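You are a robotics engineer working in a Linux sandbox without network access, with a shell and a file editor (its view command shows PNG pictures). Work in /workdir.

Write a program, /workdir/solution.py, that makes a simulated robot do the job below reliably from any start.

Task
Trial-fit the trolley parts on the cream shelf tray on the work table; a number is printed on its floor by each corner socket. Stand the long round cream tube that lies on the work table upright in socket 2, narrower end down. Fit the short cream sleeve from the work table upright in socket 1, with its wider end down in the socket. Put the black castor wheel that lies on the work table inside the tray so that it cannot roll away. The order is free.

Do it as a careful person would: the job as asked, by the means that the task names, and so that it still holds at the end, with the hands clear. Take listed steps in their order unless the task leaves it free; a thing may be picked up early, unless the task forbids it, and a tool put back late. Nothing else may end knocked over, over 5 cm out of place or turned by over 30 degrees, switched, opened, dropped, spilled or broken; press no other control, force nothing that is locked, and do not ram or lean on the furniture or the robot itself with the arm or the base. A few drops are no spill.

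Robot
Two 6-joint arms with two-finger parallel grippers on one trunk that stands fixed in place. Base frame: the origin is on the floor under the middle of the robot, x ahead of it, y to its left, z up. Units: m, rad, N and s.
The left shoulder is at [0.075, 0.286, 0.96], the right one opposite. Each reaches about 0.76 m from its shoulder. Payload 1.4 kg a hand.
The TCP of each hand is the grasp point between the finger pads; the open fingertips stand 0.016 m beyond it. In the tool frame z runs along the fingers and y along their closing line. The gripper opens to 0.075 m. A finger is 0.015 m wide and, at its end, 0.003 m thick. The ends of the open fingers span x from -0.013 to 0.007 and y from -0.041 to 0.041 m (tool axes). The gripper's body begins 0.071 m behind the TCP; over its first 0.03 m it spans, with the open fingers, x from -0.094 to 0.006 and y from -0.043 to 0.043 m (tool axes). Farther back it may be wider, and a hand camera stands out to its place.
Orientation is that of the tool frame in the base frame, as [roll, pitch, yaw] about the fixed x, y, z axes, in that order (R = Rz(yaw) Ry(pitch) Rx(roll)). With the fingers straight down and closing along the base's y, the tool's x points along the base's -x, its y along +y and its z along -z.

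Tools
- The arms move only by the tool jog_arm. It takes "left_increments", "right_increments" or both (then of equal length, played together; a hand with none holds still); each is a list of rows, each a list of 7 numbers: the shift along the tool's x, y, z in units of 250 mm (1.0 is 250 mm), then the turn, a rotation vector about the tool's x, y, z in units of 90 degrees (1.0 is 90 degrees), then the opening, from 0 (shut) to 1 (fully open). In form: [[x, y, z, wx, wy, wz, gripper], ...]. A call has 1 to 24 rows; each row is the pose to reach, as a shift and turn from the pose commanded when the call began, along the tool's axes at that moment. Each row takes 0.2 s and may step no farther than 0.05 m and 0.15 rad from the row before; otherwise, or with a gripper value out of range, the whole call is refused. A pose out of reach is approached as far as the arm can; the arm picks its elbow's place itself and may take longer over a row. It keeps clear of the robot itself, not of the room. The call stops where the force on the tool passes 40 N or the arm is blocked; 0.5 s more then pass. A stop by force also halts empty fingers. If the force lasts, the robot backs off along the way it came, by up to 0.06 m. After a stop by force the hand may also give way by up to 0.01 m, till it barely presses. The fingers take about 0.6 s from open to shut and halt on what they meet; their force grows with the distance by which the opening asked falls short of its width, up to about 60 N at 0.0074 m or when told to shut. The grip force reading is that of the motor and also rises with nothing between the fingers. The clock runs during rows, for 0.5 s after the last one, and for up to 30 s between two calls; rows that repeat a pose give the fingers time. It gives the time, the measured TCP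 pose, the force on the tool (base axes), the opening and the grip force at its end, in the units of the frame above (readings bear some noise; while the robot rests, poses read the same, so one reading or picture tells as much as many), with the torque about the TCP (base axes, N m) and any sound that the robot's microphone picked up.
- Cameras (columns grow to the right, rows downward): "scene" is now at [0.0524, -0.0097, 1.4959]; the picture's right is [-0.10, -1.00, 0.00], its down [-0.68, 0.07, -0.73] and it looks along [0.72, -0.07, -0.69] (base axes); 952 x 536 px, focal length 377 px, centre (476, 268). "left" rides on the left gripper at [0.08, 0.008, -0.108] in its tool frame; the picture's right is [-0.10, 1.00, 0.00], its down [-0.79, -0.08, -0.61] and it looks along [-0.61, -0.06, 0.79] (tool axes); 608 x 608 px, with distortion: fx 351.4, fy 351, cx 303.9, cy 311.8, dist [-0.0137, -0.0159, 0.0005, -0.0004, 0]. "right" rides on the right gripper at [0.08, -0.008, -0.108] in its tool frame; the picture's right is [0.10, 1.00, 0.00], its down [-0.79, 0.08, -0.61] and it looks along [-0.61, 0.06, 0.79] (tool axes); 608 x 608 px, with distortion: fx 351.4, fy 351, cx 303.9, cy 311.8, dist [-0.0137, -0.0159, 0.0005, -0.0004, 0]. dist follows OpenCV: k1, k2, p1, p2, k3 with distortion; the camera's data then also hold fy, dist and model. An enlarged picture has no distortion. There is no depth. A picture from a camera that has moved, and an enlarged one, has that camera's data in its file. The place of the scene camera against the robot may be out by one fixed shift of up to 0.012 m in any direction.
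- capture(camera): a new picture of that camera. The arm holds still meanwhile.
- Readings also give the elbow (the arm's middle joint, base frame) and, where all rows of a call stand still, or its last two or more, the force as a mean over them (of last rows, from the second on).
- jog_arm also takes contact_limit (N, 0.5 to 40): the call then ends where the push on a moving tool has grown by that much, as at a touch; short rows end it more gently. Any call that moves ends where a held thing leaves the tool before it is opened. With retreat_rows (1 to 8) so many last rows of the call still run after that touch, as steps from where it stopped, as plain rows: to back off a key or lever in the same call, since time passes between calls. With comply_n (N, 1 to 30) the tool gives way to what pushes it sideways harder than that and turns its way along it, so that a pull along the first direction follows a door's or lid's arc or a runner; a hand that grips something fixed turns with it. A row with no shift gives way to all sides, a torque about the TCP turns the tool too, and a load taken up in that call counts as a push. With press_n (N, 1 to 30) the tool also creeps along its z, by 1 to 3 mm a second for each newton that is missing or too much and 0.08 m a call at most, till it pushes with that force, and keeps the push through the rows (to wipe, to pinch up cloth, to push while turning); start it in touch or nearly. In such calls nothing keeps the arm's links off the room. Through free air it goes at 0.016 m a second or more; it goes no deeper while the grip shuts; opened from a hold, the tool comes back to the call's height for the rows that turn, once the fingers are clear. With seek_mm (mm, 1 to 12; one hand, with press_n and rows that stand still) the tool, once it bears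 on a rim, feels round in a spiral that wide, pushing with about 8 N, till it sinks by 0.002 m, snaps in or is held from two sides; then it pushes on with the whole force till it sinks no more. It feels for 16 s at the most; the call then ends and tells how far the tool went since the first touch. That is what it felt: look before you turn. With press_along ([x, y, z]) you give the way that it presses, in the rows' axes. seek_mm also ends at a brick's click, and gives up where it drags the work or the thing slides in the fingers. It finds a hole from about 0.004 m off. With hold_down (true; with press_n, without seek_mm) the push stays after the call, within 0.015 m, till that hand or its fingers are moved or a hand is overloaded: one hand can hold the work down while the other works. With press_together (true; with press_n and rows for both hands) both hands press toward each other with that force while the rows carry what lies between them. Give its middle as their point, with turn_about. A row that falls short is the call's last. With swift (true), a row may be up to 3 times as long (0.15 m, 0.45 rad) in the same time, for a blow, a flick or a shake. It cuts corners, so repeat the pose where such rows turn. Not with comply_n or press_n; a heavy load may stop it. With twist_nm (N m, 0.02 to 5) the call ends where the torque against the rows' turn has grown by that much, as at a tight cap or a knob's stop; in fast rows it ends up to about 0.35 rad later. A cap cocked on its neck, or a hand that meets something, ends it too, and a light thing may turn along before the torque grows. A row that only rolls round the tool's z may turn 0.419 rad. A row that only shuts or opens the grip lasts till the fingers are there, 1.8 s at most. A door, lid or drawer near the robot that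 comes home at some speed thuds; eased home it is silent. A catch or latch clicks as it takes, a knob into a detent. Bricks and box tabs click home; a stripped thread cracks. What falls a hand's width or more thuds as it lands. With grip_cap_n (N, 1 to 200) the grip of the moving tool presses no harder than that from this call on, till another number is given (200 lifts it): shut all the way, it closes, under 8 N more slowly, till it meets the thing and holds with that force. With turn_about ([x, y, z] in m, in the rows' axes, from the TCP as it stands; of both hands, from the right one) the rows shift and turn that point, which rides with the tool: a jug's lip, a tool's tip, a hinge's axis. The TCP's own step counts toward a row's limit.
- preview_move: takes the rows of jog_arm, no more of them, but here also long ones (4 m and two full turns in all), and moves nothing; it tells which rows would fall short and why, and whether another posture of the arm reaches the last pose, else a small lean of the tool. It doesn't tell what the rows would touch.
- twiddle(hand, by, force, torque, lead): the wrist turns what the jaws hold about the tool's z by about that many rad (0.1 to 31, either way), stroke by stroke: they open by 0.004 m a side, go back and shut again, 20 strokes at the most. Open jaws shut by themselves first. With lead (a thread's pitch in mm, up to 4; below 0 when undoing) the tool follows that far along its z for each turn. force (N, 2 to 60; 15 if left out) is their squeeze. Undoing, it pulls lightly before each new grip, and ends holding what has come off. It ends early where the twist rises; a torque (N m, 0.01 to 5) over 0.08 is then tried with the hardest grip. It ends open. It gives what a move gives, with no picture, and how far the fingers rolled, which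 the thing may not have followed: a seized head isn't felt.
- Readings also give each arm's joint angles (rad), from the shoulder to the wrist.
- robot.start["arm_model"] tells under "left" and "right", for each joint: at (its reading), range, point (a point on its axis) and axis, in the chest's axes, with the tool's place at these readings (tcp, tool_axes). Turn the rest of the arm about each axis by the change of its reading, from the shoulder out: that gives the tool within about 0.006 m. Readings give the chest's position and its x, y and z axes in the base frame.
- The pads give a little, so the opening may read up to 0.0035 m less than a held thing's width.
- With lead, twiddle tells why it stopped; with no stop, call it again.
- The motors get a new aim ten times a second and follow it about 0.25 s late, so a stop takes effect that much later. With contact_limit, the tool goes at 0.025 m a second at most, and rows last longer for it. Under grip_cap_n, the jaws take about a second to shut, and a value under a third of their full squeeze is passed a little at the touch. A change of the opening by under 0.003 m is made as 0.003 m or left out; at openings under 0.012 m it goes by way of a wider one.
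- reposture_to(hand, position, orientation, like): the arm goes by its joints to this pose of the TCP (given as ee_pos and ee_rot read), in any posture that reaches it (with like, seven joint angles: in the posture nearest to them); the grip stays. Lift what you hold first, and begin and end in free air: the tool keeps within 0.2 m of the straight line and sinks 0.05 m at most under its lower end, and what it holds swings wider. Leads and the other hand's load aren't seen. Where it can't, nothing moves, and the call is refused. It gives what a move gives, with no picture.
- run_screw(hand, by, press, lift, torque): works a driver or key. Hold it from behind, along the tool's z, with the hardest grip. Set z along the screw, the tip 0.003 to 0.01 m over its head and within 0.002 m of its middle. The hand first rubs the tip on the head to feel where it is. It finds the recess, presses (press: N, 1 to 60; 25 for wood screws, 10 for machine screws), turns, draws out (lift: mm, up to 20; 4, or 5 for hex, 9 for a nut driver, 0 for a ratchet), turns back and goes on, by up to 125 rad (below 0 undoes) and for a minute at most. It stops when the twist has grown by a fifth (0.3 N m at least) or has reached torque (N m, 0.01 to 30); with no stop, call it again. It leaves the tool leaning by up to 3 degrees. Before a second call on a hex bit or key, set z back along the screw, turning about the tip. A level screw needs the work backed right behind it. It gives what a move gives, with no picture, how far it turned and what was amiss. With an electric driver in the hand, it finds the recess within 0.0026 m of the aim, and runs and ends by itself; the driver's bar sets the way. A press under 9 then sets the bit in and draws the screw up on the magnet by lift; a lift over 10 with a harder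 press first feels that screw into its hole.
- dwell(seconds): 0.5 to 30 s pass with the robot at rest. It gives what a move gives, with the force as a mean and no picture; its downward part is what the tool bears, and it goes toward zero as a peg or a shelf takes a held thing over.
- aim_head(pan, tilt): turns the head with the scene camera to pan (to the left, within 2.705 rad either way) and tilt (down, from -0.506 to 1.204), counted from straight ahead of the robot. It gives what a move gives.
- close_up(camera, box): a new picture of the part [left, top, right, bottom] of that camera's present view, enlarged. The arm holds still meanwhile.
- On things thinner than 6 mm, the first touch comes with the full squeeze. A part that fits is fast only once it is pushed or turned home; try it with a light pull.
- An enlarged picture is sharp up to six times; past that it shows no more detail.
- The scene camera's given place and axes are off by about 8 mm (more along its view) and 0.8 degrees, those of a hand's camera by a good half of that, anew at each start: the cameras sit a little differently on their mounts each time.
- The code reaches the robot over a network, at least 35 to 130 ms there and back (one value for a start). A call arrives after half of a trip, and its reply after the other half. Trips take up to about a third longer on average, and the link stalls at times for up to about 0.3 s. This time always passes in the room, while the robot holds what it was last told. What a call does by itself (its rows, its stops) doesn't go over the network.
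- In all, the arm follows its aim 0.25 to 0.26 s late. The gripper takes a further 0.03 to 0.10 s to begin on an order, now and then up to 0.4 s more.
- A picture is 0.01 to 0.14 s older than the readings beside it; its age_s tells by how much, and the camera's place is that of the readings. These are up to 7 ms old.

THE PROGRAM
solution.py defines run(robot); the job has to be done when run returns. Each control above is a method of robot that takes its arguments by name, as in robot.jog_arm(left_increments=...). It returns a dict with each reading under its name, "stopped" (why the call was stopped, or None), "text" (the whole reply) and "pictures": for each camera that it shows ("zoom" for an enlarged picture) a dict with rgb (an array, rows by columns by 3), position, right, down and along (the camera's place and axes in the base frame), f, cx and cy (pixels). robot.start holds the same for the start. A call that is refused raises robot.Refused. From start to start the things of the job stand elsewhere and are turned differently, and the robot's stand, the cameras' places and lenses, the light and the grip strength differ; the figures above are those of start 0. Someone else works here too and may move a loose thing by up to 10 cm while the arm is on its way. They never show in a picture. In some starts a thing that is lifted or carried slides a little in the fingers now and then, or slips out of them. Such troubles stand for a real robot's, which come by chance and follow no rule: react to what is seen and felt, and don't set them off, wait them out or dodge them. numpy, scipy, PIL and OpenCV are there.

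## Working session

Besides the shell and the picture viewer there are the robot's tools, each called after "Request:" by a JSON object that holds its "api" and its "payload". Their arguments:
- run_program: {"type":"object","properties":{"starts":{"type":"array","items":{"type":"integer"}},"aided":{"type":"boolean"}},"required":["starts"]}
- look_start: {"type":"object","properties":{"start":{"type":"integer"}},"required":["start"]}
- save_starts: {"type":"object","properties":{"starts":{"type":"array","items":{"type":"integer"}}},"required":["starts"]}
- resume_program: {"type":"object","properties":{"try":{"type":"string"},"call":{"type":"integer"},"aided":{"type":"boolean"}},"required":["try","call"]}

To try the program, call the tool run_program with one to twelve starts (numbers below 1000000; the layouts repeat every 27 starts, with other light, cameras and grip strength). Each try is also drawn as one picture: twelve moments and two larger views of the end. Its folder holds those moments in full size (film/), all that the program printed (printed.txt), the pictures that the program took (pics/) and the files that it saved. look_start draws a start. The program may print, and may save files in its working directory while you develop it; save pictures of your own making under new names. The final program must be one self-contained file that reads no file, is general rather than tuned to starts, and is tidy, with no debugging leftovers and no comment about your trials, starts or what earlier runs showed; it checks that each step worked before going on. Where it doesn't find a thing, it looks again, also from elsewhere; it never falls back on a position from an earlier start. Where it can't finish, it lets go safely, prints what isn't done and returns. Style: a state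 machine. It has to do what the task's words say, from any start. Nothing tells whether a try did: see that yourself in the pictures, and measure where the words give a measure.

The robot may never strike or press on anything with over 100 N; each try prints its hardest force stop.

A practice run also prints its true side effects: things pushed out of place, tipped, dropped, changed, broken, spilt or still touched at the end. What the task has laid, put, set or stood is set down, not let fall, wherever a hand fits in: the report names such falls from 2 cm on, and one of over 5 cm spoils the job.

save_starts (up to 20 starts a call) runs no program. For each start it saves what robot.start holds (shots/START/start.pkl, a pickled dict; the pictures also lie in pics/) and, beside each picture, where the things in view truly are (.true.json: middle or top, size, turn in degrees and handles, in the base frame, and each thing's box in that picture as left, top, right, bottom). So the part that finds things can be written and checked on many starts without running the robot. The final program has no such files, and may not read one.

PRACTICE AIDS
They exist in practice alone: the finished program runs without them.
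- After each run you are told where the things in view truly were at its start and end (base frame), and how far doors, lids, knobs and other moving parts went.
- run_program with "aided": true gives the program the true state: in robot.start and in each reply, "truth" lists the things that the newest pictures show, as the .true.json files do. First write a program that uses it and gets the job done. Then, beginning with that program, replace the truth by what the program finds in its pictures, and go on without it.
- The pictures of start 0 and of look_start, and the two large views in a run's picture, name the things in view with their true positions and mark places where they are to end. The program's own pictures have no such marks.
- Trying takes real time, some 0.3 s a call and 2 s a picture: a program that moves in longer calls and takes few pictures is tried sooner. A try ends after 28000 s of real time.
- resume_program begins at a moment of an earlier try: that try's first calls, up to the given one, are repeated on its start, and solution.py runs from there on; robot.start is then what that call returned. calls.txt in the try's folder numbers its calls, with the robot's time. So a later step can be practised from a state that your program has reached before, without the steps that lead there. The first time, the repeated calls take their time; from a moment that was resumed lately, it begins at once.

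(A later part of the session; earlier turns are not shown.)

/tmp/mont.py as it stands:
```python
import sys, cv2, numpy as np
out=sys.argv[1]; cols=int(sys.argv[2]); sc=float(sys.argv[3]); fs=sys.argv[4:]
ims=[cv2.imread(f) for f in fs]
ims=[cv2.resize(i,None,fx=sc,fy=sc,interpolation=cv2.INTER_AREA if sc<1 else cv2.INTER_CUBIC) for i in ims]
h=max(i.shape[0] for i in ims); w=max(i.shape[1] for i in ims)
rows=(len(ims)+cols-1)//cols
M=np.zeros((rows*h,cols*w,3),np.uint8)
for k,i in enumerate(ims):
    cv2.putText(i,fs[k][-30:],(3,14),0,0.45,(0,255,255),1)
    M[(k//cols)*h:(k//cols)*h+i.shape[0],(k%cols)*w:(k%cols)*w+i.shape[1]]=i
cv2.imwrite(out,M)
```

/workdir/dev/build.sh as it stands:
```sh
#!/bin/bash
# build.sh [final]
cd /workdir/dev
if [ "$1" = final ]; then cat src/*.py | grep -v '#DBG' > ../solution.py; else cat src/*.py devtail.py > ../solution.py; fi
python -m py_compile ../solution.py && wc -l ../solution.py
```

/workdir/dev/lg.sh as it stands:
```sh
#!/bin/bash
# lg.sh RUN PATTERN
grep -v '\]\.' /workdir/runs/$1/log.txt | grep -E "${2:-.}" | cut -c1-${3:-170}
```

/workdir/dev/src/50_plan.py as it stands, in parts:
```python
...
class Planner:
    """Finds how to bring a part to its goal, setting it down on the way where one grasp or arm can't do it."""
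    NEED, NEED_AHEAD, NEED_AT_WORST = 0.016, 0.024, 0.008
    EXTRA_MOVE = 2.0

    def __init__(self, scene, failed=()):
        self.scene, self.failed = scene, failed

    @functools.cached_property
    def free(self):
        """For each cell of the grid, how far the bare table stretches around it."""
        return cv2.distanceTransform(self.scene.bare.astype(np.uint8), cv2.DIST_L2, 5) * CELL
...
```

```bash
cd /workdir/dev; sed -i 's/EXTRA_MOVE = 2.0/EXTRA_MOVE = 3.5/' src/50_plan.py; ./build.sh; (python t4.py $(seq 0 13) > /tmp/a.txt & python t4.py $(seq 14 26) > /tmp/b.txt; wait); diff <(cat /tmp/a0.txt /tmp/b0.txt | sed 's/ [0-9]*s$//; s/([0-9,]*)//g') <(cat /tmp/a.txt /tmp/b.txt | sed 's/ [0-9]*s$//; s/([0-9,]*)//g') | grep '^[<>]'; cd ..; awk -F'[][]' '$2>=265 && $2<=270' runs/029_start7/log.txt | cut -c1-150 | grep -v jog; dev/lg.sh 029_start7 'trolley post \[' 130 | awk -F'[][]' '$2>=225 && $2<=340'; for s in 134 13; do dev/lg.sh 029_start$s 'trolley post \[|TROUBLE|move long' 130; done; dev/lg.sh 029_start10 'miss rtz|entered' 150 | head -14
```

```text
1958 ../solution.py
< 4 ca:R0/45>[.6 . ]0T sh:L47/35 lo:R150/105>[ .39 -.24]-90 lo:R64/66
> 4 ca:R0/15>[ .36 -.1 ]0 ca:L0/30>[.56 .11]0T sh:L47/35 lo:R150/105>[ .39 -.24]-90 lo:R64/66
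< 6 ca:R0/45>[.6  .04]0T sh:L47/45 lo:R150/120>[ .5  -.24]-90 lo:R64/66
< 7 ca:R0/15>[ .43 -.03]0T TRAY[-.1  . ]0L[.45 .18] sh:R47/54 lo:R150/120>[.25 .11]0T lo:L64/70 BACKL[.35 .18]
< 8 ca:R0/45>[ .6  -.03]0T sh:R47/45 TRAY[-.08  .  ]0L[.51 .11] lo:R64/70 BACKL[.43 .11]
> 6 ca:R0/30>[ .43 -.14]0 ca:L0/30>[.6  .14]0T sh:L47/45 lo:R150/120>[ .5  -.24]-90 lo:R64/66
> 7 ca:R0/15>[ .43 -.03]0T TRAY[-.1  . ]0L[.45 .18] sh:L47/35>[.5  .07]0T sh:R47/54 lo:R150/120>[.25 .11]0T lo:L64/70 BACKL[.35 .18]
> 8 ca:R0/15>[ .32 -.14]0 ca:L0/30>[.64 .25]0T sh:R47/45 TRAY[-.08  .  ]0L[.51 .11] lo:R64/70 BACKL[.43 .11]
< 11 ca:R0/45>[.56 .04]0T sh:L47/35 lo:R150/120>[ .39 -.28]-90 lo:R64/66
> 11 ca:R0/15>[ .36 -.14]0 ca:L0/30>[.56 .07]0T sh:L47/35 lo:R150/120>[ .39 -.28]-90 lo:R64/66
< 24 ca:R0/45>[.43 .21]0T TRAY[-.04  .  ]-26L[.32 .45] sh:L47/35>[.29 .63]0 sh:L47/54 lo:R80/132>[ .39 -.14]60 lo:L64/66 BACKL[.34 .52]
> 24 ca:R0/30>[ .39 -.03]0 ca:L0/15>[.43 .25]0T TRAY[-.04  .  ]-26L[.32 .45] sh:L47/54 lo:R80/132>[ .39 -.14]60 lo:L64/66 BACKL[.34 .52]
[265].    cand short sleeve [(0.7, np.True_), (0.7, np.True_)]
[265] tray [463.0, -6.4, 805.0] -88.8 0.85 {3: 0, 4: 1, 1: 2, 2: 3} from home [-79.2, -23.5, 0.0] -0.4 true [0.474, -0.018, 0.771]
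[265]    castor wheel [345.2, -41.2, 793.3] q 0.73 lean 4.1 head -144.2 err [-8.8, 11.8, 1.3] None DONE 
[265]    short sleeve [436.2, 270.3, 787.5] q 0.7 lean 0.3 head 19.8 err [-12.8, 11.3, 0.5] 0  [-280.4, 436.2, -44.5]
[265]    trolley post [461.5, 83.8, 785.3] q 0.75 lean 89.8 head 1.0 err [-10.5, 11.8, -2.7] 90  [-417.8, -83.0, -20.4]
[265] == CHOOSE
[265] move long tube PICK left [0.15 0.   1.83 0.2  0.  ] [285.0, 245.0, 777.5] [-0.1, 0.2, 59.0] False
[265] == PICK
[269]   sight Round (0.5, [-37.0, 73.9, -0.4], [0.2, -4.5, 0.8])
[269] TROUBLE the long tube isn't where it was seen
[269] == RECOVER
[225]    trolley post [444.7, -459.6, 776.1] q 0.81 lean 90.1 head -33.7 err [-7.3, 11.4, -0.9] 90  [-406.2, -529.4, -28.6]
[265]    trolley post [461.5, 83.8, 785.3] q 0.75 lean 89.8 head 1.0 err [-10.5, 11.8, -2.7] 90  [-417.8, -83.0, -20.4]
[297]    trolley post [538.1, 56.6, 787.2] q 0.81 lean 90.0 head -21.7 err [-10.9, 12.6, -1.8] 90  [-329.3, -44.7, -17.8]
[336]    trolley post [351.9, 419.4, 776.1] q 0.82 lean 90.1 head 75.8 err [-13.1, 11.4, -1.9] 90  [-399.0, 90.6, -28.7]
[15]    trolley post [446.9, -277.1, 776.7] q 0.81 lean 90.2 head -33.1 err [-5.1, -6.1, -0.3] 90  [-479.3, -391.0, -27.7]
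[54]    trolley post [447.0, -277.2, 776.7] q 0.81 lean 90.2 head -33.1 err [-5.0, -6.2, -0.3] 90  [-479.3, -391.0, -27.8]
[104]    trolley post [446.9, -277.1, 776.9] q 0.8 lean 90.2 head -33.1 err [-5.1, -6.1, -0.1] 90  [-479.7, -390.7, -27.5]
[161]    trolley post [446.9, -277.1, 776.8] q 0.81 lean 90.2 head -33.1 err [-5.1, -6.1, -0.2] 90  [-481.7, -392.8, -27.6]
[161] move long tube SLIDE_TRAY left [0.06 0.   1.15 0.   1.  ] [489.8, 92.8, 805.0] [0.0, 0.0, 8.6] False
[186]    trolley post [446.9, -277.1, 776.9] q 0.81 lean 90.2 head -33.1 err [-5.1, -6.1, -0.1] 90  [-464.6, -416.2, -27.6]
[186] move long tube PICK left [0.08 0.   2.3  0.5  0.  ] [285.0, 385.0, 777.5] [0.1, -0.2, 93.1] False
[203] TROUBLE the long tube left the fingers
[217]    trolley post [504.9, -174.5, 776.3] q 0.74 lean 90.1 head -26.2 err [-6.1, -5.5, -0.7] 90  [-416.6, -331.3, -28.5]
[217] move long tube PICK right [0.15 0.   1.83 0.2  0.  ] [320.0, -175.0, 777.5] [-0.0, -0.1, -3.8] False
[231] TROUBLE the long tube left the fingers
[245]    trolley post [497.7, -173.5, 777.8] q 0.76 lean 90.3 head -26.1 err [-7.3, -5.5, 0.8] 90  [-423.9, -330.6, -26.3]
[245] move long tube PICK right [0.15 0.   2.09 0.2  0.  ] [320.0, -175.0, 777.5] [-0.1, -0.3, -3.9] False
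[283]    trolley post [475.9, -261.6, 776.8] q 0.8 lean 90.2 head -30.1 err [-5.1, -5.6, -0.2] 90  [-440.1, -408.0, -27.7]
[283] move long tube PICK left [0.08 0.   2.3  0.5  0.  ] [285.0, 385.0, 777.5] [0.0, -0.2, 90.1] False
[288] TROUBLE the long tube isn't where it was seen
[305]    trolley post [393.1, -217.2, 776.1] q 0.81 lean 90.0 head -29.0 err [-5.9, -7.2, -1.9] 90  [-524.5, -366.6, -28.7]
[305] move long tube PICK right [0.06 0.   1.22 0.   1.  ] [285.0, -140.0, 777.5] [-0.0, -0.0, -46.0] False
[343]    trolley post [326.6, -311.4, 777.2] q 0.79 lean 90.2 head -74.7 err [-4.4, -8.4, -0.8] 90  [-487.1, -379.2, -27.2]
[343] move long tube PICK left [0.08 0.   2.09 0.5  0.  ] [320.0, 350.0, 777.5] [0.0, -0.3, 149.7] False
[381]    trolley post [350.0, 506.6, 777.0] q 0.82 lean 90.2 head 75.2 err [-18.0, -7.4, -1.0] 90  [-462.4, 110.4, -27.5]
[381] move long tube PICK left [0.06 0.   1.22 0.   1.  ] [769.0, 231.8, 785.0] [58.4, -75.8, -58.2] True
[435]    trolley post [769.1, 230.0, 955.0] q 0.96 lean 0.5 head -164.2 err [-15.9, -1.0, -0.0] 0 DONE [-1.1, -0.3, -20.0]
[20]    trolley post [416.1, -320.1, 776.0] q 0.81 lean 90.1 head -33.9 err [14.1, 0.9, -1.0] 90  [-540.9, -428.7, -28.7]
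[58]    trolley post [416.0, -320.0, 776.2] q 0.81 lean 90.1 head -33.9 err [14.0, 1.0, -0.8] 90  [-541.0, -428.6, -28.4]
[84]    trolley post [415.9, -319.9, 776.3] q 0.79 lean 90.1 head -33.9 err [13.9, 1.1, -0.7] 90  [-493.9, -400.3, -28.3]
[130]    trolley post [416.0, -320.0, 776.3] q 0.8 lean 90.1 head -33.9 err [14.0, 1.0, -0.7] 90  [-493.9, -400.4, -28.4]
[178]    trolley post [416.0, -320.0, 776.1] q 0.8 lean 90.1 head -33.9 err [14.0, 1.0, -0.9] 90  [-495.1, -402.6, -28.6]
[178] move long tube SLIDE_TRAY right [0.06 0.   1.15 0.   1.  ] [473.5, 40.8, 805.0] [0.0, 0.0, 0.0] False
[203]    trolley post [416.0, -320.0, 776.2] q 0.8 lean 90.1 head -33.9 err [14.0, 1.0, -0.8] 90  [-478.5, -409.8, -28.5]
[203] move long tube PICK right [0.15 0.   2.09 0.2  0.  ] [285.0, 105.0, 788.5] [-0.0, -0.1, 33.9] False
[242]    trolley post [458.2, 105.7, 785.7] q 0.77 lean 89.9 head 0.0 err [14.2, 1.7, -2.3] 90  [-465.3, -78.9, -19.7]
[242] move long tube PICK left [0.15 0.   1.83 0.2  0.  ] [320.0, 315.0, 777.5] [-0.1, 0.1, 75.0] False
[246] TROUBLE the long tube isn't where it was seen
[260]    trolley post [458.1, 105.6, 785.9] q 0.77 lean 89.9 head 0.0 err [14.1, 1.6, -2.1] 90  [-465.4, -79.0, -19.5]
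[260] move long tube PICK left [0.08 0.   1.83 0.5  0.  ] [320.0, 315.0, 777.5] [-0.1, 0.1, 75.0] False
[300]    trolley post [383.4, 486.9, 777.6] q 0.82 lean 90.2 head 75.6 err [11.4, 0.9, -0.4] 90  [-412.3, 137.6, -26.7]
[300] move long tube PICK left [0.06 0.   1.22 0.   1.  ] [753.4, 184.6, 785.0] [58.7, -75.7, -58.5] True
[312] TROUBLE the long tube left the fingers
[325]    trolley post [379.6, 484.5, 777.3] q 0.82 lean 90.2 head 75.7 err [11.6, 1.5, -0.7] 90  [-415.8, 135.2, -27.1]
[325] move long tube PICK left [0.06 0.   1.22 0.   1.  ] [753.4, 184.6, 785.0] [58.8, -75.6, -58.6] True
[376]    trolley post [753.9, 181.5, 955.0] q 0.96 lean 0.5 head -167.3 err [9.9, 1.5, -0.0] 0 DONE [-1.1, -0.2, -20.0]
[398]    trolley post [819.8, 184.1, 955.0] q 0.95 lean 0.5 head -166.8 err [9.8, 1.1, -0.0] 0 DONE [-1.1, -0.2, -20.0]
[112]   miss rtz [-8.2, 2.2, 44.8] [-0.4, 1.0, 0.0] skew [-0.0, -0.2, -0.0] [0.8, 1.0, 2.0]
[115]   miss rtz [-2.6, -2.0, 15.6] [0.3, 3.7, -0.0] skew [0.0, 0.4, -0.0] [1.7, 0.0, 0.3]
[118]   miss rtz [0.3, -2.1, 11.0] [0.1, 3.0, -0.0] skew [0.0, 0.3, -0.0] [0.2, -0.3, 2.5]
[121]   miss rtz [-2.4, -1.2, 9.7] [0.4, 3.5, -0.0] skew [0.0, 0.4, -0.0] [0.4, 0.2, 1.5]
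[124]   miss rtz [-4.5, -0.9, 5.0] [0.7, 3.4, -0.0] skew [0.0, -0.3, -0.1] [-8.2, 1.6, 0.8]
[125]   entered rtz [10.0, -0.3, 0.3] (-0.5, 1, [0.709, 0.218, 0.785]) [4.9, -0.2, 3.2]
[126]   entered rtz [13.5, -0.1, -0.5] (-0.5, 0, [0.709, 0.218, 0.785]) [-4.1, -0.1, 4.1]
[130]   miss rtz [-3.4, 2.0, 23.7] [0.5, 4.0, -0.0] skew [0.0, 0.2, -0.1] [1.0, 0.4, 2.4]
[133]   miss rtz [-1.4, 1.8, 8.8] [0.5, 3.9, -0.0] skew [-0.0, 0.4, 0.0] [0.3, -0.7, 2.5]
[136]   miss rtz [-2.3, 1.5, 10.1] [0.4, 3.1, -0.0] skew [-0.0, 0.4, 0.0] [-0.1, -0.5, 1.5]
[139]   miss rtz [-3.1, 0.5, 9.5] [0.6, 3.5, -0.0] skew [-0.0, 0.5, 0.0] [0.2, -0.8, 0.9]
[140]   entered rtz [-0.5, -0.5, -16.0] (15.5, 3, [0.709, 0.218, 0.785]) [0.0, 0.0, 2.4]
[217]   miss rtz [-41.0, -0.4, 25.2] [-1.5, -1.7, 0.0] skew [1.1, 0.4, 2.6] [-0.7, -0.9, 1.3]
[220]   miss rtz [-0.8, -0.7, 22.1] [-2.5, 1.8, 0.0] skew [1.1, 0.5, 2.6] [0.3, 0.3, 1.7]
```

```bash
cd /workdir; awk -F'[][]' '$2>=243 && $2<=247' runs/029_start13/log.txt | cut -c1-150; awk -F'[][]' '$2>=119 && $2<=125' runs/029_start10/log.txt | cut -c1-150;  python /tmp/mont.py /tmp/m.png 4 0.42 $(ls runs/029_start13/snap/* | awk -F'[/_]' '$5>=243 && $5<=268')
```

```text
[243].    jog 24 [265.3, -1.8, -54.9] miss [-3.1, 1.0, 6.6] [2.2, 2.9, 2.1]
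[244].    jog 24 [168.0, -277.2, -66.2] miss [-4.4, 4.1, 1.6] [0.9, 0.2, -0.4]
[245].    jog 11 [-23.8, -153.8, -30.3] miss [-1.8, 4.3, 1.2] [-3.5, 3.2, -0.4]
[246]   sight Round (0.98, [11.5, 167.8, 46.9], [1.2, -0.2, 4.5])
[246] TROUBLE the long tube isn't where it was seen
[246] == RECOVER
[247].    jog 1 [0.0, 0.0, 0.0] miss [0.2, 0.3, 0.0] [-1.7, 1.3, 1.1]
[119].    jog 16 [-1.6, 2.1, -2.0] miss [-0.3, 0.4, 0.7] [0.4, 0.2, 1.5]
[121]   held (0.77, [41.4, -0.0, 33.5], [0.1, 0.8, -0.1]) 0.0252
[121]   sight Tray (0.82, [-0.1, 1.6, 0.2], [-0.0, 0.5, 0.1])
[121]   miss rtz [-2.4, -1.2, 9.7] [0.4, 3.5, -0.0] skew [0.0, 0.4, -0.0] [0.4, 0.2, 1.5]
[122].    jog 16 [0.4, 1.1, -0.7] miss [-2.0, -0.3, -4.5] [-8.2, 1.6, 0.8]
[124]   held (0.76, [41.2, -0.1, 33.6], [0.0, 0.5, -0.0]) 0.0252
[124]   sight Tray (0.82, [0.1, 0.4, 0.4], [-0.0, 0.6, 0.1])
[124]   miss rtz [-4.5, -0.9, 5.0] [0.7, 3.4, -0.0] skew [0.0, -0.3, -0.1] [-8.2, 1.6, 0.8]
[124]   hold [29.9, 15.4] [-3.5, 0.0, 33.5]
[124] == ENTER
[125].    jog 21 [2.6, 0.8, -23.0] miss [9.2, -1.7, 18.3] [4.9, -0.2, 3.2]
[125]   entered rtz [10.0, -0.3, 0.3] (-0.5, 1, [0.709, 0.218, 0.785]) [4.9, -0.2, 3.2]
```

View /tmp/m.png

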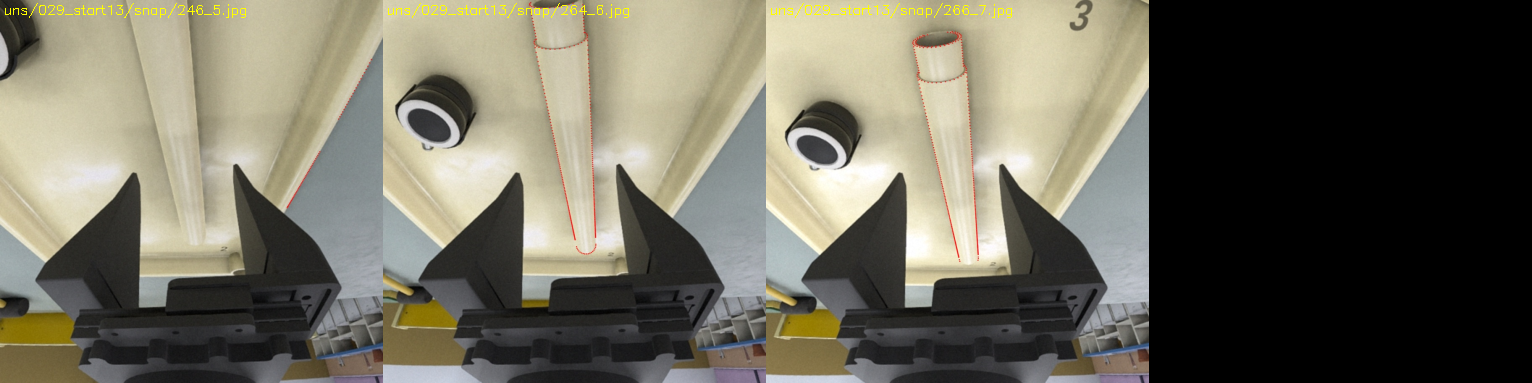

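```bash
cd /workdir/dev; wc -l src/*.py; cat src/50_plan.py
```

```text
   66 src/00_head.py
  220 src/10_shapes.py
  254 src/20_vision.py
  318 src/30_survey.py
  143 src/40_kinematics.py
  257 src/50_plan.py
  260 src/60_arm.py
  392 src/70_job.py
 1910 total
# ---------------------------------------------------------------- planning

APPROACH = 0.08  # the hand comes and goes along its fingers over this length
LIFT = 0.08
TRAY_GAP = 0.06
NARROW_PLAY, PLAY, WIDE_PLAY = 0.014, 0.028, 0.04  # how much wider than a part the fingers open
STRADDLES = ((0, PLAY), (0, NARROW_PLAY), (0.25, PLAY), (-0.25, PLAY), (0.55, WIDE_PLAY), (-0.55, WIDE_PLAY))


def grasp_table(*rows):
    """Rows of: height on the part's axis, how far that lies beyond the TCP, tilt, cost, whether fit for the socket."""
    return np.array([(height, beyond, np.radians(tilt), cost, fits)
                     for height, beyond, tilts, cost, fits in rows for tilt in tilts])


GRASPS = {
    POST: grasp_table((0.064, 0, (66, 70), 0, True),
                      (0.08, 0, (66, 78, 90, 105, 120, 132, -66, -78, -90, -105), 0.5, False),
                      (0.15, 0, (66, 78, 90, 105, 120, 132, -66, -78, -90, -105, -120), 0.2, False),
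                      (0.07, 0, (140,), 1.5, False), (0.045, 0, (120, 126, 132), 1.5, False),
                      (0.025, 0, (120, 126, -105), 2.5, False), (0.28, 0, (-50, -60), 2.5, False)),
    SLEEVE: grasp_table((0.047, 0.008, (35, 45), 0, True), (0.047, 0.008, (54,), 0.2, True),
                        (0.047, 0.008, (8, 22), 0.6, True), (0.047, 0.008, (61,), 1.5, False),
                        (0.02, 0, (75, 90, 105, 120, 135, 170, -75, -90, -105, -120), 0.3, False)),
    CASTOR: grasp_table((0, 0, (0, -15, 15), 0, True), (0, 0, (-30, 30), 0.3, True), (0, 0, (-45, 45, 55), 0.8, True)),
}


def grasp_gap(shape, play=PLAY):
    return min(2 * shape.radius + play, FULL_GAP)


@dataclass
class Move:
    """One grip, and where it takes the thing. `hold` is the tool's pose in the frame of that thing."""
    arm: int
    grasp: int
    gap: float
    part: Body
    target: Body
    hold_at_part: Body
    hold_at_target: Body
    fits: bool

    def undone(self):
        return replace(self, target=self.part, hold_at_target=self.hold_at_part, fits=False)


class Places:
    """Many places of one part, with the cost of holding it there by each arm in each grasp."""

    def __init__(self, shape, origins, headings, lean, obstacles, need, extra=0.0, upward=LIFT, spins=None,
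                 twist=0.0, play=PLAY, failed=()):
        self.shape, self.origins, self.gap = shape, np.reshape(origins, (-1, 3)), grasp_gap(shape, play)
        self.frames = leaning(np.zeros(len(self.origins)) + headings, lean)
        if spins is None:
            spins = circle(24 if np.sin(lean) < 0.2 else 2)
        heights, beyond, tilts, costs, _ = GRASPS[shape].T
        self.hold_axes = turn_about(0, twist) @ pointing(spins, tilts[:, None])
        self.hold_points = heights[:, None, None] * UP - beyond[:, None, None] * self.hold_axes[..., 2]
        balls = hand_balls(self.gap)
        hand = placed(balls[:, :3], self.hold_points[:, 0], self.hold_axes[:, 0])
        clear = (shape.distance(hand) - balls[:, 3]).min(1) > 0.002
        axes = self.frames[:, None, None] @ self.hold_axes
        tcp = self.origins[:, None, None] + np.einsum("pij,gsj->pgsi", self.frames, self.hold_points)
        usable = np.nonzero((axes[..., 2, 2] < -0.3) & clear[:, None])
        cost = np.full((len(LINKAGES), *axes.shape[:3]), np.inf)
        for arm, linkage in enumerate(LINKAGES):
            cost[arm][usable] = strain(linkage, tcp[usable], axes[usable], self.gap, obstacles, need, upward)
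        for tool in failed:
            alike = np.abs(axes[..., 1] @ tool.rotation[:, 1]) * (axes[..., 2] @ tool.axis)
            cost += 1.5 * np.exp((alike - 1) / 0.08) * (norm(tcp - tool.origin) < 0.02)
        self.spin = cost.argmin(3).transpose(1, 0, 2)
        self.cost = cost.min(3).transpose(1, 0, 2) + costs + np.reshape(extra, (-1, 1, 1))

    def body(self, index):
        return Body(self.shape, self.origins[index], self.frames[index])

    def hold(self, index, arm, grasp):
        spin = self.spin[index, arm, grasp]
        return pose(self.hold_points[grasp, spin], self.hold_axes[grasp, spin])


def strain(linkage, tcp, axes, gap, obstacles, need, upward):
    """Cost of working at each tool pose; infinite where slack or room fall short of `need`."""
    cost = np.full(len(tcp), np.inf)
    joints, slack = linkage.solve(tcp, axes)
    index = np.flatnonzero(slack > need)
    tcp, axes, joints, slack = tcp[index], axes[index], joints[index], slack[index]
    back = tcp - APPROACH * axes[..., 2]
    nearby = np.minimum(linkage.solve(back, axes)[1], linkage.solve(tcp + upward * UP, axes)[1])
    slack = np.minimum(slack, nearby + 0.008)
    room = np.min([hand_room(point, axes, gap, obstacles) for point in (tcp, (2 * tcp + back) / 3, back)], 0)
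    awkward = 0.2 * (joints[:, 4] - np.pi / 2) ** 2 + 0.05 * joints[:, 5] ** 2 + 3 * axes[:, 2, 1] ** 2
    to_ground, to_tcp = (obstacles[0].distance(np.linspace(point, tcp + axes @ HAND_CAMERA, 12)).min(0, initial=1)
                         for point in (at_height(tcp[:, :2], FLOOR + 0.005), tcp))
    hidden = (to_ground < 0) + 6 * np.clip(2 - to_tcp / 0.008, 0, 1)  # from the hand's camera, by the tray
    value = 0.015 / np.maximum(slack, 1e-3) + np.exp(-np.minimum(room, 0.05) / 0.008) + awkward + hidden
    cost[index] = np.where((slack > need) & (room > need - 0.014), value, np.inf)
    return cost


class Planner:
    """Finds how to bring a part to its goal, setting it down on the way where one grasp or arm can't do it."""
    NEED, NEED_AHEAD, NEED_AT_WORST = 0.016, 0.024, 0.008
    EXTRA_MOVE = 3.5

    def __init__(self, scene, failed=()):
        self.scene, self.failed = scene, failed

    def free(self):
        """For each cell of the grid, how far the bare table stretches around it."""
        return cv2.distanceTransform(self.scene.bare.astype(np.uint8), cv2.DIST_L2, 5) * CELL

    def resting_places(self, shape, lean, in_tray_only=False):
        """Places all over the table and the tray's floor where the part has room to lie."""
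        spots = np.array(list(itertools.product(np.arange(0.18, 0.75, 0.035), np.arange(-0.63, 0.64, 0.035))))
        headings = circle(24 if shape is POST else 12 if lean > 0.1 else 1)
        spots, headings = np.repeat(spots, len(headings), 0), np.tile(headings, len(spots))
        tray, origins = self.scene.tray, at_height(spots, rest_height(shape, lean))
        origins[:, 2] += ground_under(tray, origins)
        balls = placed(shape.spine, origins, leaning(headings, lean))
        outline = Tray().outline(tray.local(balls))
        others = self.scene.others(shape)
        around = [np.abs(outline - Tray.WALL) - 0.02, room_around(at_height(balls[..., :2], 0.87), []),
                  sample(self.free, (balls[..., :2] - GRID[0, 0]) / CELL) - 0.02]
        around += [body.distance(balls) - body.shape.bulge for body in others[1:]]
        room = np.min(around, 0).min(1) - shape.radius - shape.bulge
        keep = (room > 0.012) & ((outline[:, 0] < 0) | (not in_tray_only))
        extra = 2 * np.exp(-room / 0.015) + 1.5 * norm(origins - self.scene.parts[shape].origin)
        if in_tray_only:
            extra += sum(np.exp(-norm(origins - self.scene.socket(n).origin) / 0.1) for n in SOCKET_NUMBER.values())
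        if shape is SLEEVE and lean > 0:
            extra += 2
        return Places(shape, origins[keep], headings[keep], lean, others, self.NEED_AHEAD, extra[keep])

    def starts(self, shape, need, twist=0.0, play=PLAY):
        """The part where it is. A castor is taken beside its stem: across the tread, or by the faces if on its wheels."""
        part = self.scene.parts[shape]
        heading, lean, spins = part.heading, part.lean, None
        if shape is CASTOR and np.sin(lean) > 0.2:
            spins = np.add.outer([0, np.pi], [0, -0.3, 0.3]).ravel()
            if lean > 1.1:
                heading, lean = heading + np.pi / 2, 0
        return Places(shape, part.origin, heading, lean, self.scene.others(shape), need, upward=LIFT / 2, spins=spins,
                      twist=twist, play=play, failed=self.failed)

    def goals(self, shape, need):
        """Where the part is to end."""
        if shape is CASTOR:
            return self.resting_places(shape, 0, True)
        seat = seated(shape, self.scene.socket(SOCKET_NUMBER[shape])).origin
        places = Places(shape, seat, 0, 0, self.scene.others(shape), need, upward=0.06)
        places.cost += np.where(GRASPS[shape][:, -1] > 0, 0, np.inf)
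        return places

    def stages(self, shape):
        leans = {POST: (np.pi / 2,), SLEEVE: (0, np.pi / 2), CASTOR: (0,)}[shape]
        return [self.resting_places(shape, lean) for lean in leans]

    def in_reach(self, shape, need=NEED):
        """Whether a tube's socket can be reached, and the tube itself if it has come to lie in the tray."""
        if not np.isfinite(self.goals(shape, need).cost).any():
            return False
        rides = self.scene.rides(self.scene.parts[shape])
        return not rides or np.isfinite(self.starts(shape, self.NEED_AT_WORST, play=NARROW_PLAY).cost).any()

    def targets(self, shape):
        """Where a move may end, each with the cost of getting to the goal from there in up to two more moves."""
        goals, stages = self.goals(shape, self.NEED), self.stages(shape)
        targets = [(goals, goals.cost)]
        for _ in range(2):
            onward = self.EXTRA_MOVE + np.min([cost.min(0, initial=np.inf) for _, cost in targets], 0)
            targets[1:] = [(places, places.cost + (places.cost + onward).min((1, 2), keepdims=True)) for places in stages]
        return targets

    def next_move(self, shape):
        """The first move of the easiest sequence that brings the part to its goal, or None.

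        A lying tube that leaves no better way is taken with the fingers less wide, or with the hand twisted.
        """
        lies = shape is not CASTOR and abs(self.scene.parts[shape].axis[2]) < 0.5
        starts = [self.starts(shape, need, *straddle) for straddle in (STRADDLES if lies else STRADDLES[:1])
                  for need in (self.NEED, self.NEED_AT_WORST)]
        targets = self.targets(shape)
        totals = np.array([[here.cost[0] + cost.min(0, initial=np.inf) + 3 * rank for _, cost in targets]
                           for rank, here in enumerate(starts)])
        if not np.isfinite(totals).any():
            return None
        rank, group, arm, grasp = np.unravel_index(totals.argmin(), totals.shape)
        here, (places, cost) = starts[rank], targets[group]
        index = cost[:, arm, grasp].argmin()
        return Move(arm, grasp, here.gap, here.body(0), places.body(index), here.hold(0, arm, grasp),
                    places.hold(index, arm, grasp), group == 0 and shape is not CASTOR)

    def put_aside(self, move):
        """The same move, but ending at the best place where the part can be set down; None if there is none."""
        options = [(cost, index, places) for places in self.stages(move.part.shape)
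                   for index, cost in enumerate(places.cost[:, move.arm, move.grasp]) if np.isfinite(cost)]
        if not options:
            return None
        _, index, places = min(options, key=lambda option: option[0])
        return replace(move, target=places.body(index), fits=False,
                       hold_at_target=places.hold(index, move.arm, move.grasp))

    def tray_room(self, tray, berth):
        """Clearance of the tray at some place from the robot's stand and, less `berth`, from the parts beside it."""
        gaps = [tray.shape.outline(tray.local(body.world(body.shape.spine))).min() - body.shape.radius - berth
                for body in self.scene.parts.values() if not self.scene.rides(body)]
        return np.array([room_around(tray.world(Tray.WALLS), []).min(), *gaps]) - Tray.BOSS

    def slide_into_reach(self, shapes):
        """The least slide of the tray after which these tubes, or else the first of them, can be fitted; or None."""
        tray, options = self.scene.tray, []
        for x, y, turn in itertools.product(np.arange(-20, 9) * 0.01, np.arange(-4, 5) * 0.03, np.arange(-4, 5) * 0.15):
            target = tray.moved([x, y, 0], turn_about(2, turn))
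            not_bare = sample(self.free, (target.world(Tray.WALLS)[None, :, :2] - GRID[0, 0]) / CELL) < Tray.BOSS
            options.append((np.hypot(x, y) + 0.45 * abs(turn) + 0.003 * not_bare.sum(), target))
        options.sort(key=lambda option: option[0])
        for wanted, spare, most_cost in ((shapes, 0.018, 0.15), (shapes[:1], 0.018, 0.2), (shapes[:1], 0.01, 0.3),
                                         (shapes[:1], 0.002, np.inf)):
            for cost, target in options:
                after = Planner(self.scene.with_tray_at(target))
                if (cost < most_cost and self.can_slide(target, min(2 * spare, 0.02))
                        and all(after.in_reach(shape, self.NEED + spare) for shape in wanted)):
                    move = self.slide_to(target)
                    if move:
                        return move
        return None

    def can_slide(self, target, berth):
        """Whether the tray keeps clear on its way, or at least comes no nearer to what it is too near to."""
        now, *later = (self.tray_room(self.scene.tray.toward(target, share), berth) for share in (0, 0.5, 1))
        return np.all(np.array(later) > np.minimum(now, 0) - 0.001)

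    def slide_to(self, target):
        """The move that slides the tray to a place by one of its walls, or None."""
        tray, holds, costs = self.scene.tray, [], []
        for normal, side, along, flip, tilt, lean in itertools.product(
                (0, 1), (-1, 1), (0, -0.05, 0.05, -0.1, 0.1), (0, np.pi), (0, -0.3, 0.3), (0, -0.2, 0.2)):
            place = side * (Tray.CORNERS[2, normal] + Tray.WALL) * np.eye(3)[normal] + along * np.eye(3)[1 - normal]
            holds.append(pose(place - 0.007 * UP, pointing((1 - normal) * np.pi / 2 + flip, tilt) @ turn_about(0, lean)))
            off_line = norm(np.cross(tray.rotation @ place, unit(target.origin - tray.origin)))
            costs.append(12 * off_line + abs(tilt) + 3 * abs(lean))
        costs = np.tile(costs, (len(LINKAGES), 1))
        for scene in (self.scene, self.scene.with_tray_at(target)):
            tcp = scene.tray.world(np.array([hold.origin for hold in holds]))
            axes = scene.tray.rotation @ np.array([hold.rotation for hold in holds])
            obstacles = [scene.tray.moved(-UP), *scene.parts.values()]
            costs += [strain(linkage, tcp, axes, TRAY_GAP, obstacles, self.NEED_AHEAD, 0.06) for linkage in LINKAGES]
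            costs += sum(3 * np.exp(-norm(tcp - tool.origin) / 0.05) for tool in self.failed)
        arm, index = np.unravel_index(costs.argmin(), costs.shape)
        move = Move(arm, 0, TRAY_GAP, tray, target, holds[index], holds[index], False)
        return move if np.isfinite(costs.min()) else None
```

```bash
cd /workdir/dev; cat src/60_arm.py
```

```text
# ---------------------------------------------------------------- moving and looking with one arm

MOST_SKEW = 0.22
RUN_UP = np.array([0, -0.08, -0.07, 0.15, 0, 0])  # joint offsets that raise the hand by more than friction holds back
LEAST_SLACK = 0.014


class Trouble(Exception):
    """A step didn't go as planned."""


class Blocked(Trouble):
    """Something stopped the arm."""


class Arm:
    """One arm. Its hand is turned from its readings by `skew`, which is learnt from things of known direction."""

    def __init__(self, robot, linkage):
        self.robot, self.linkage, self.name = robot, linkage, linkage.name
        self.readings = robot.start
        self.skew = np.eye(3)
        self.opening = self.width
        self.held = None  # the part in the fingers, in the tool frame
        self.height_error = 0.0  # how much higher than the survey the readings had it when it was picked up
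        picture = robot.start["pictures"][self.name]
        self.camera = View(picture).camera.inside(self.reading)
        self.calibrated, self.last_view = False, None
        self.calibrate(picture)

    @property
    def width(self):
        return self.readings[f"{self.name}_width"]

    @property
    def reading(self):
        turn = Rotation.from_euler("xyz", self.readings[f"{self.name}_ee_rot"])
        return pose(self.readings[f"{self.name}_ee_pos"], turn.as_matrix())

    @property
    def tool(self):
        return pose(np.zeros(3), self.skew).carried_by(self.reading)

    def as_read(self, tool):
        return pose(tool.origin, tool.rotation @ self.skew.T)

    def slack(self, tool):
        return self.linkage.solve(tool.origin, self.as_read(tool).rotation)[1]

    def calibrate(self, picture):
        """Find the camera's true place on the hand from the outline of the open fingers."""
        view = View(picture)
        view.shift_frame(view.camera, self.camera)
        guesses = [Body(Fingers(self.width), d * view.axes[2], np.eye(3)) for d in (0, -0.007, 0.007, -0.014, 0.014)]
        fingers = best_of([locate([view], guesses, 0.018, 0.006, 0.006, tries=3, grain=0.001)], 0.65)
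        if fingers:
            self.camera, self.calibrated = self.camera.inside(fingers), True
        log("calib", self.name, fingers and (mm(fingers.origin), round(fingers.quality, 2)))  #DBG

    def follow(self, poses):
        """Pass through poses, given as the readings would show them."""
        start = self.reading
        grip = float(np.clip(self.opening / FULL_GAP, 0, 1))
        for first in range(0, len(poses), 24):
            steps = [place.inside(start) for place in poses[first:first + 24]]
            rows = [[*(step.origin / 0.25).tolist(), *(turn_vector(step.rotation) * 2 / np.pi).tolist(), grip]
                    for step in steps]
            self.readings = self.robot.jog_arm(**{f"{self.name}_increments": rows})
            log("   jog", len(rows), mm(poses[first + len(steps) - 1].origin - start.origin), "miss", mm(self.reading.origin - poses[first + len(steps) - 1].origin), self.readings[self.name + "_contact_force"], lvl=2)  #DBG
            if self.held and self.width < self.held.shape.radius:
                shape, self.held = self.held.shape, None
                raise Trouble(f"the {shape.name} left the fingers")
            if self.readings["stopped"]:
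                raise Blocked(f"the {self.name} arm was stopped: {self.readings['stopped']}")
            start = poses[first + len(steps) - 1]
            if "out of reach" in self.readings["text"]: log("SHORT", self.readings["text"].split("out of reach")[1][:200].split("\n")[0])  #DBG
            if norm(self.reading.origin - start.origin) > 0.05:
                raise Trouble(f"the {self.name} hand fell short of its way")

    def line_to(self, end, pace=0.012):
        start = self.reading
        count = int(max(norm(end.origin - start.origin) / pace, norm(start.turn_to(end)) / 0.06)) + 1
        return [start.toward(end, share) for share in (*(np.arange(1, count + 1) / count), 1.0)]

    def glide(self, tool, pace=0.012):
        """Go straight to a pose and come to rest."""
        self.follow(self.line_to(self.as_read(tool), pace))

    def come_down(self, tool, beyond=0.0):
        """Reach a pose, or go `beyond` it, in one descent, which takes up the joints' friction alike each time."""
        goal = self.as_read(tool)
        joints = self.linkage.solve(goal.origin, goal.rotation)[0]
        raised = np.clip(joints + RUN_UP, JOINT_LOW + 0.03, JOINT_HIGH - 0.03)
        top, *descent = self.linkage.poses(np.linspace(raised, joints, 10))
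        depths = [*np.linspace(0, beyond, round(beyond / 0.005) + 1)[1:], beyond]
        self.follow(self.line_to(top) + descent + [goal.moved(-depth * UP) for depth in depths])

    def lower(self, depth, most_lag):
        """Go down by `depth`, or until the hand lags too far behind its orders. Returns that lag."""
        top, gone, lag = self.tool.origin[2], 0.0, 0.0
        while gone < depth - 0.0025 and lag < most_lag:
            step, before = min(depth - gone, 0.008), gone
            self.shift(-step * UP, 0.003)
            gone = top - self.tool.origin[2]
            lag = max(lag + step - (gone - before), 0)
            log("   lower", mm([depth, gone, lag]), lvl=2)  #DBG
        return lag

    def press(self, force):
        """Push straight down and ease off. Each joint is sent as far past its place as that force bends it back."""
        here = self.reading
        joints = self.linkage.solve(here.origin, here.rotation)[0]
        levers = (self.linkage.forward(joints + 1e-5 * np.eye(6))[0] - here.origin)[:, 2] / 1e-5
        shares = np.concatenate([np.arange(1, 11) / 10, [1, 1, 1], np.arange(9, -1, -1) / 10, [0]])
        way = self.linkage.poses(joints - shares[:, None] * force * levers / JOINT_STIFFNESS)
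        self.follow(way[:-2] + [place.moved(-0.004 * UP) for place in way[-2:]])

    def settle(self, tool, within=0.003):
        """Glide to a pose and make up for what the soft joints leave. Corrections that only press are taken back."""
        self.glide(tool)
        misses = [tool.origin - self.tool.origin]
        while norm(misses[-1]) > within and len(misses) < 3:
            self.glide(tool)
            misses.append(tool.origin - self.tool.origin)
        if len(misses) == 3 and norm(misses[2] - misses[0]) < 0.3 * norm(misses[0]):
            self.shift(-misses[0] - misses[1])

    def drag(self, tool):
        """Pull what is gripped to a pose against its friction, and ease off so that the hand won't spring on."""
        lead = np.zeros(3)
        for _ in range(3):
            self.glide(tool, 0.005)
            lead += tool.origin - self.tool.origin
            if norm(tool.origin - self.tool.origin) < 0.004:
                break
        self.shift(-unit(lead) * min(0.8 * norm(lead), 0.04))

    def shift(self, by, pace=0.012):
        self.glide(self.tool.moved(by), pace)

    def lift(self, height):
        """Raise the hand, drawing it in where the arm's reach would run out."""
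        top = self.tool.moved(height * UP)
        self.glide(top.moved(unit((self.linkage.base - top.origin) * FLAT) * np.clip(0.02 - self.slack(top), 0, 0.03)))

    def travel(self, tool, obstacles):
        held = self.held and self.held.carried_by(pose(np.zeros(3), self.skew))
        way = route(self.linkage, self.reading, self.as_read(tool), max(self.width, self.opening), obstacles, held)
        if way is None:
            raise Trouble(f"the {self.name} arm has no clear way")
        self.follow(way)

    def set_opening(self, opening):
        self.opening = opening
        self.follow([self.reading])

    def look(self):
        picture = self.robot.capture(camera=self.name)["pictures"][self.name]
        if not self.calibrated and self.opening > 0:
            self.calibrate(picture)
        self.last_view = HandView(picture, self.camera, self.width)
        return self.last_view

    def look_closely(self, view, place):
        """An enlarged picture around a place in the base frame."""
        point = self.tool.local(place)
        half = 0.03 * view.pixels_per_metre(point)
        middle = np.clip(view.project(point), half, view.size - half - 1)
        reply = self.robot.close_up(camera=self.name, box=[int(v) for v in (*(middle - half), *(middle + half))])
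        return HandView(reply["pictures"]["zoom"], self.camera, self.width)

    def sight(self, view, body, reach, blockers=(), close=None):
        """Find a thing whose direction is known near where it is expected, and learn the skew from it."""
        tool = self.tool
        expected = body.inside(tool)
        blockers = [self.held] * bool(self.held) + [other.inside(tool) for other in blockers]
        wide = reach > 0.02
        across = np.linalg.svd(expected.axis[None])[2][1:]
        turns = [turn_by(np.array(pair) @ across) for pair in itertools.product((0, -0.08, 0.08)[:1 + 2 * wide], repeat=2)]
        about = expected.world(np.clip(expected.local(np.zeros(3))[2], 0, getattr(body.shape, "length", 0)) * UP)
        guesses = [expected.moved(depth * reach * unit(about - view.eye), turn, about)
                   for turn in turns for depth in (0, -0.25, 0.25, -0.5, 0.5)]
        found = locate([view], guesses, reach, 0.01, 0.06, blockers, tries=12 if wide else 3)
        if found and body.shape is POST:
            found = with_foot_fitted(view, found, blockers)
        snap(view, [found], blockers)  #DBG
        log("  sight", type(body.shape).__name__, found and (round(found.quality, 2), mm(found.origin - expected.origin), deg(np.cross(expected.axis, found.axis))))  #DBG
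        if not found or found.quality < SEEN - 0.05:
            return None
        if close:
            found = sharpened([close], found, blockers)
            snap(close, [found], blockers)  #DBG
        skew = self.skew @ turn_onto(found.axis, expected.axis)
        if norm(turn_vector(skew)) > MOST_SKEW:
            return None
        if body.shape is not CASTOR:
            self.skew = skew
        return Body(body.shape, self.tool.world(found.origin), body.rotation, found.support)

    def sight_wall(self, wall):
        """Find the tray's wall under the fingers, and learn from it how far the hand is turned about them."""
        view, expected = self.look(), wall.inside(self.tool)
        guesses = [expected.moved([0, aside, 0], turn_about(2, angle))
                   for aside in np.arange(-4, 5) * 0.008 for angle in np.arange(-5, 6) * 0.03]
        found = best_of([locate([view], guesses, 0.005, (0.003, 0.01, 0.003), (0.003, 0.003, 0.05))], SURE)
        snap(view, [found])  #DBG
        if found:
            self.skew = self.skew @ turn_onto(found.axis, expected.axis)
        return found and found.carried_by(self.tool)

    def check_held(self, view, blockers=(), close=None):
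        """Measure how a tube sits in the fingers, searching more widely if it has slid. False if it can't be made out."""
        blockers = [other.inside(self.tool) for other in blockers]
        slack = (0.005, 0.002, 0.005), (0.02, 0.06, 0.02)
        found = fit([view], self.held, *slack, blockers, WINDOWS[2:])
        if found.quality < SURE:
            guesses = [self.held.moved(0, turn_about(1, turn), np.zeros(3)) for turn in np.arange(-6, 7) * 0.07]
            found = best_of([found, locate([view], guesses, 0.03, *slack, blockers)])
        snap(view, [found], blockers)  #DBG
        log("  held", found and (round(found.quality, 2), mm(found.origin), deg(np.cross(self.held.axis, found.axis))), self.width)  #DBG
        if not found or found.quality < SEEN:
            return False
        self.held = sharpened([close, view], found, blockers) if close else found
        return True

    def barely_holds(self):
        """Whether the long tube has slid so far out that the fingertips hardly reach past its axis."""
        outward = unit(np.cross(self.held.axis, [0, 1, 0]))
        reach = ((Fingers.OUTLINE - self.held.origin) @ outward * np.sign(outward[2])).max()
        return self.held.shape is POST and reach < 0.005

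    def share_in_view(self, body, tool):
        """How much of a thing's outline the camera would see from a tool pose, even if it lay a little elsewhere."""
        view, near = self.last_view, body.inside(tool)
        shifts = 0.012 * np.vstack([np.eye(3), -np.eye(3)])
        return np.mean([len(visible_edges(view, near.moved(shift), [self.held])[0]) for shift in shifts])

    def depth_in(self, socket):
        """How deep the held tube is seen to stand in its socket, or None if that can't be made out."""
        view = self.look()
        close = self.look_closely(view, socket.origin)
        near = socket.inside(self.tool)
        _dump(view, close, near, self.held, true_depth(self.held.shape))  #DBG
        upright = self.held.moved(0, turn_onto(self.held.axis, near.axis), np.zeros(3))
        self.held = fit([close, view], upright, 0.002, 0.003, [near], WINDOWS[1:3] + FINE_WINDOWS)
        rotation = turn_onto(near.axis, self.held.axis) @ near.rotation
        guesses = [Body(socket.shape, self.held.world(depth * UP), rotation) for depth in np.arange(0.008, 0.022, 0.001)]
        found = best_of((fit([close], guess, 0.001, 0.03, [self.held], FINE_WINDOWS) for guess in guesses), 0.3)
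        snap(close, [found], [self.held])  #DBG
        log("  depth", found and (round(found.quality, 2), mm(self.held.local(found.origin))), "by readings", mm(self.held.local(near.origin)), "true", true_depth(self.held.shape))  #DBG
        mouth = found and self.held.local(found.origin)
        return mouth[2] if found and norm(mouth[:2]) < 0.003 else None

    def pose_for(self, target, hold):
        """The tool pose near `hold` on the target that puts the held part on the target."""
        axes = hold.carried_by(target).rotation
        axes = turn_onto(axes @ self.held.axis, target.axis) @ axes
        return pose(target.origin - axes @ self.held.origin, axes)
```

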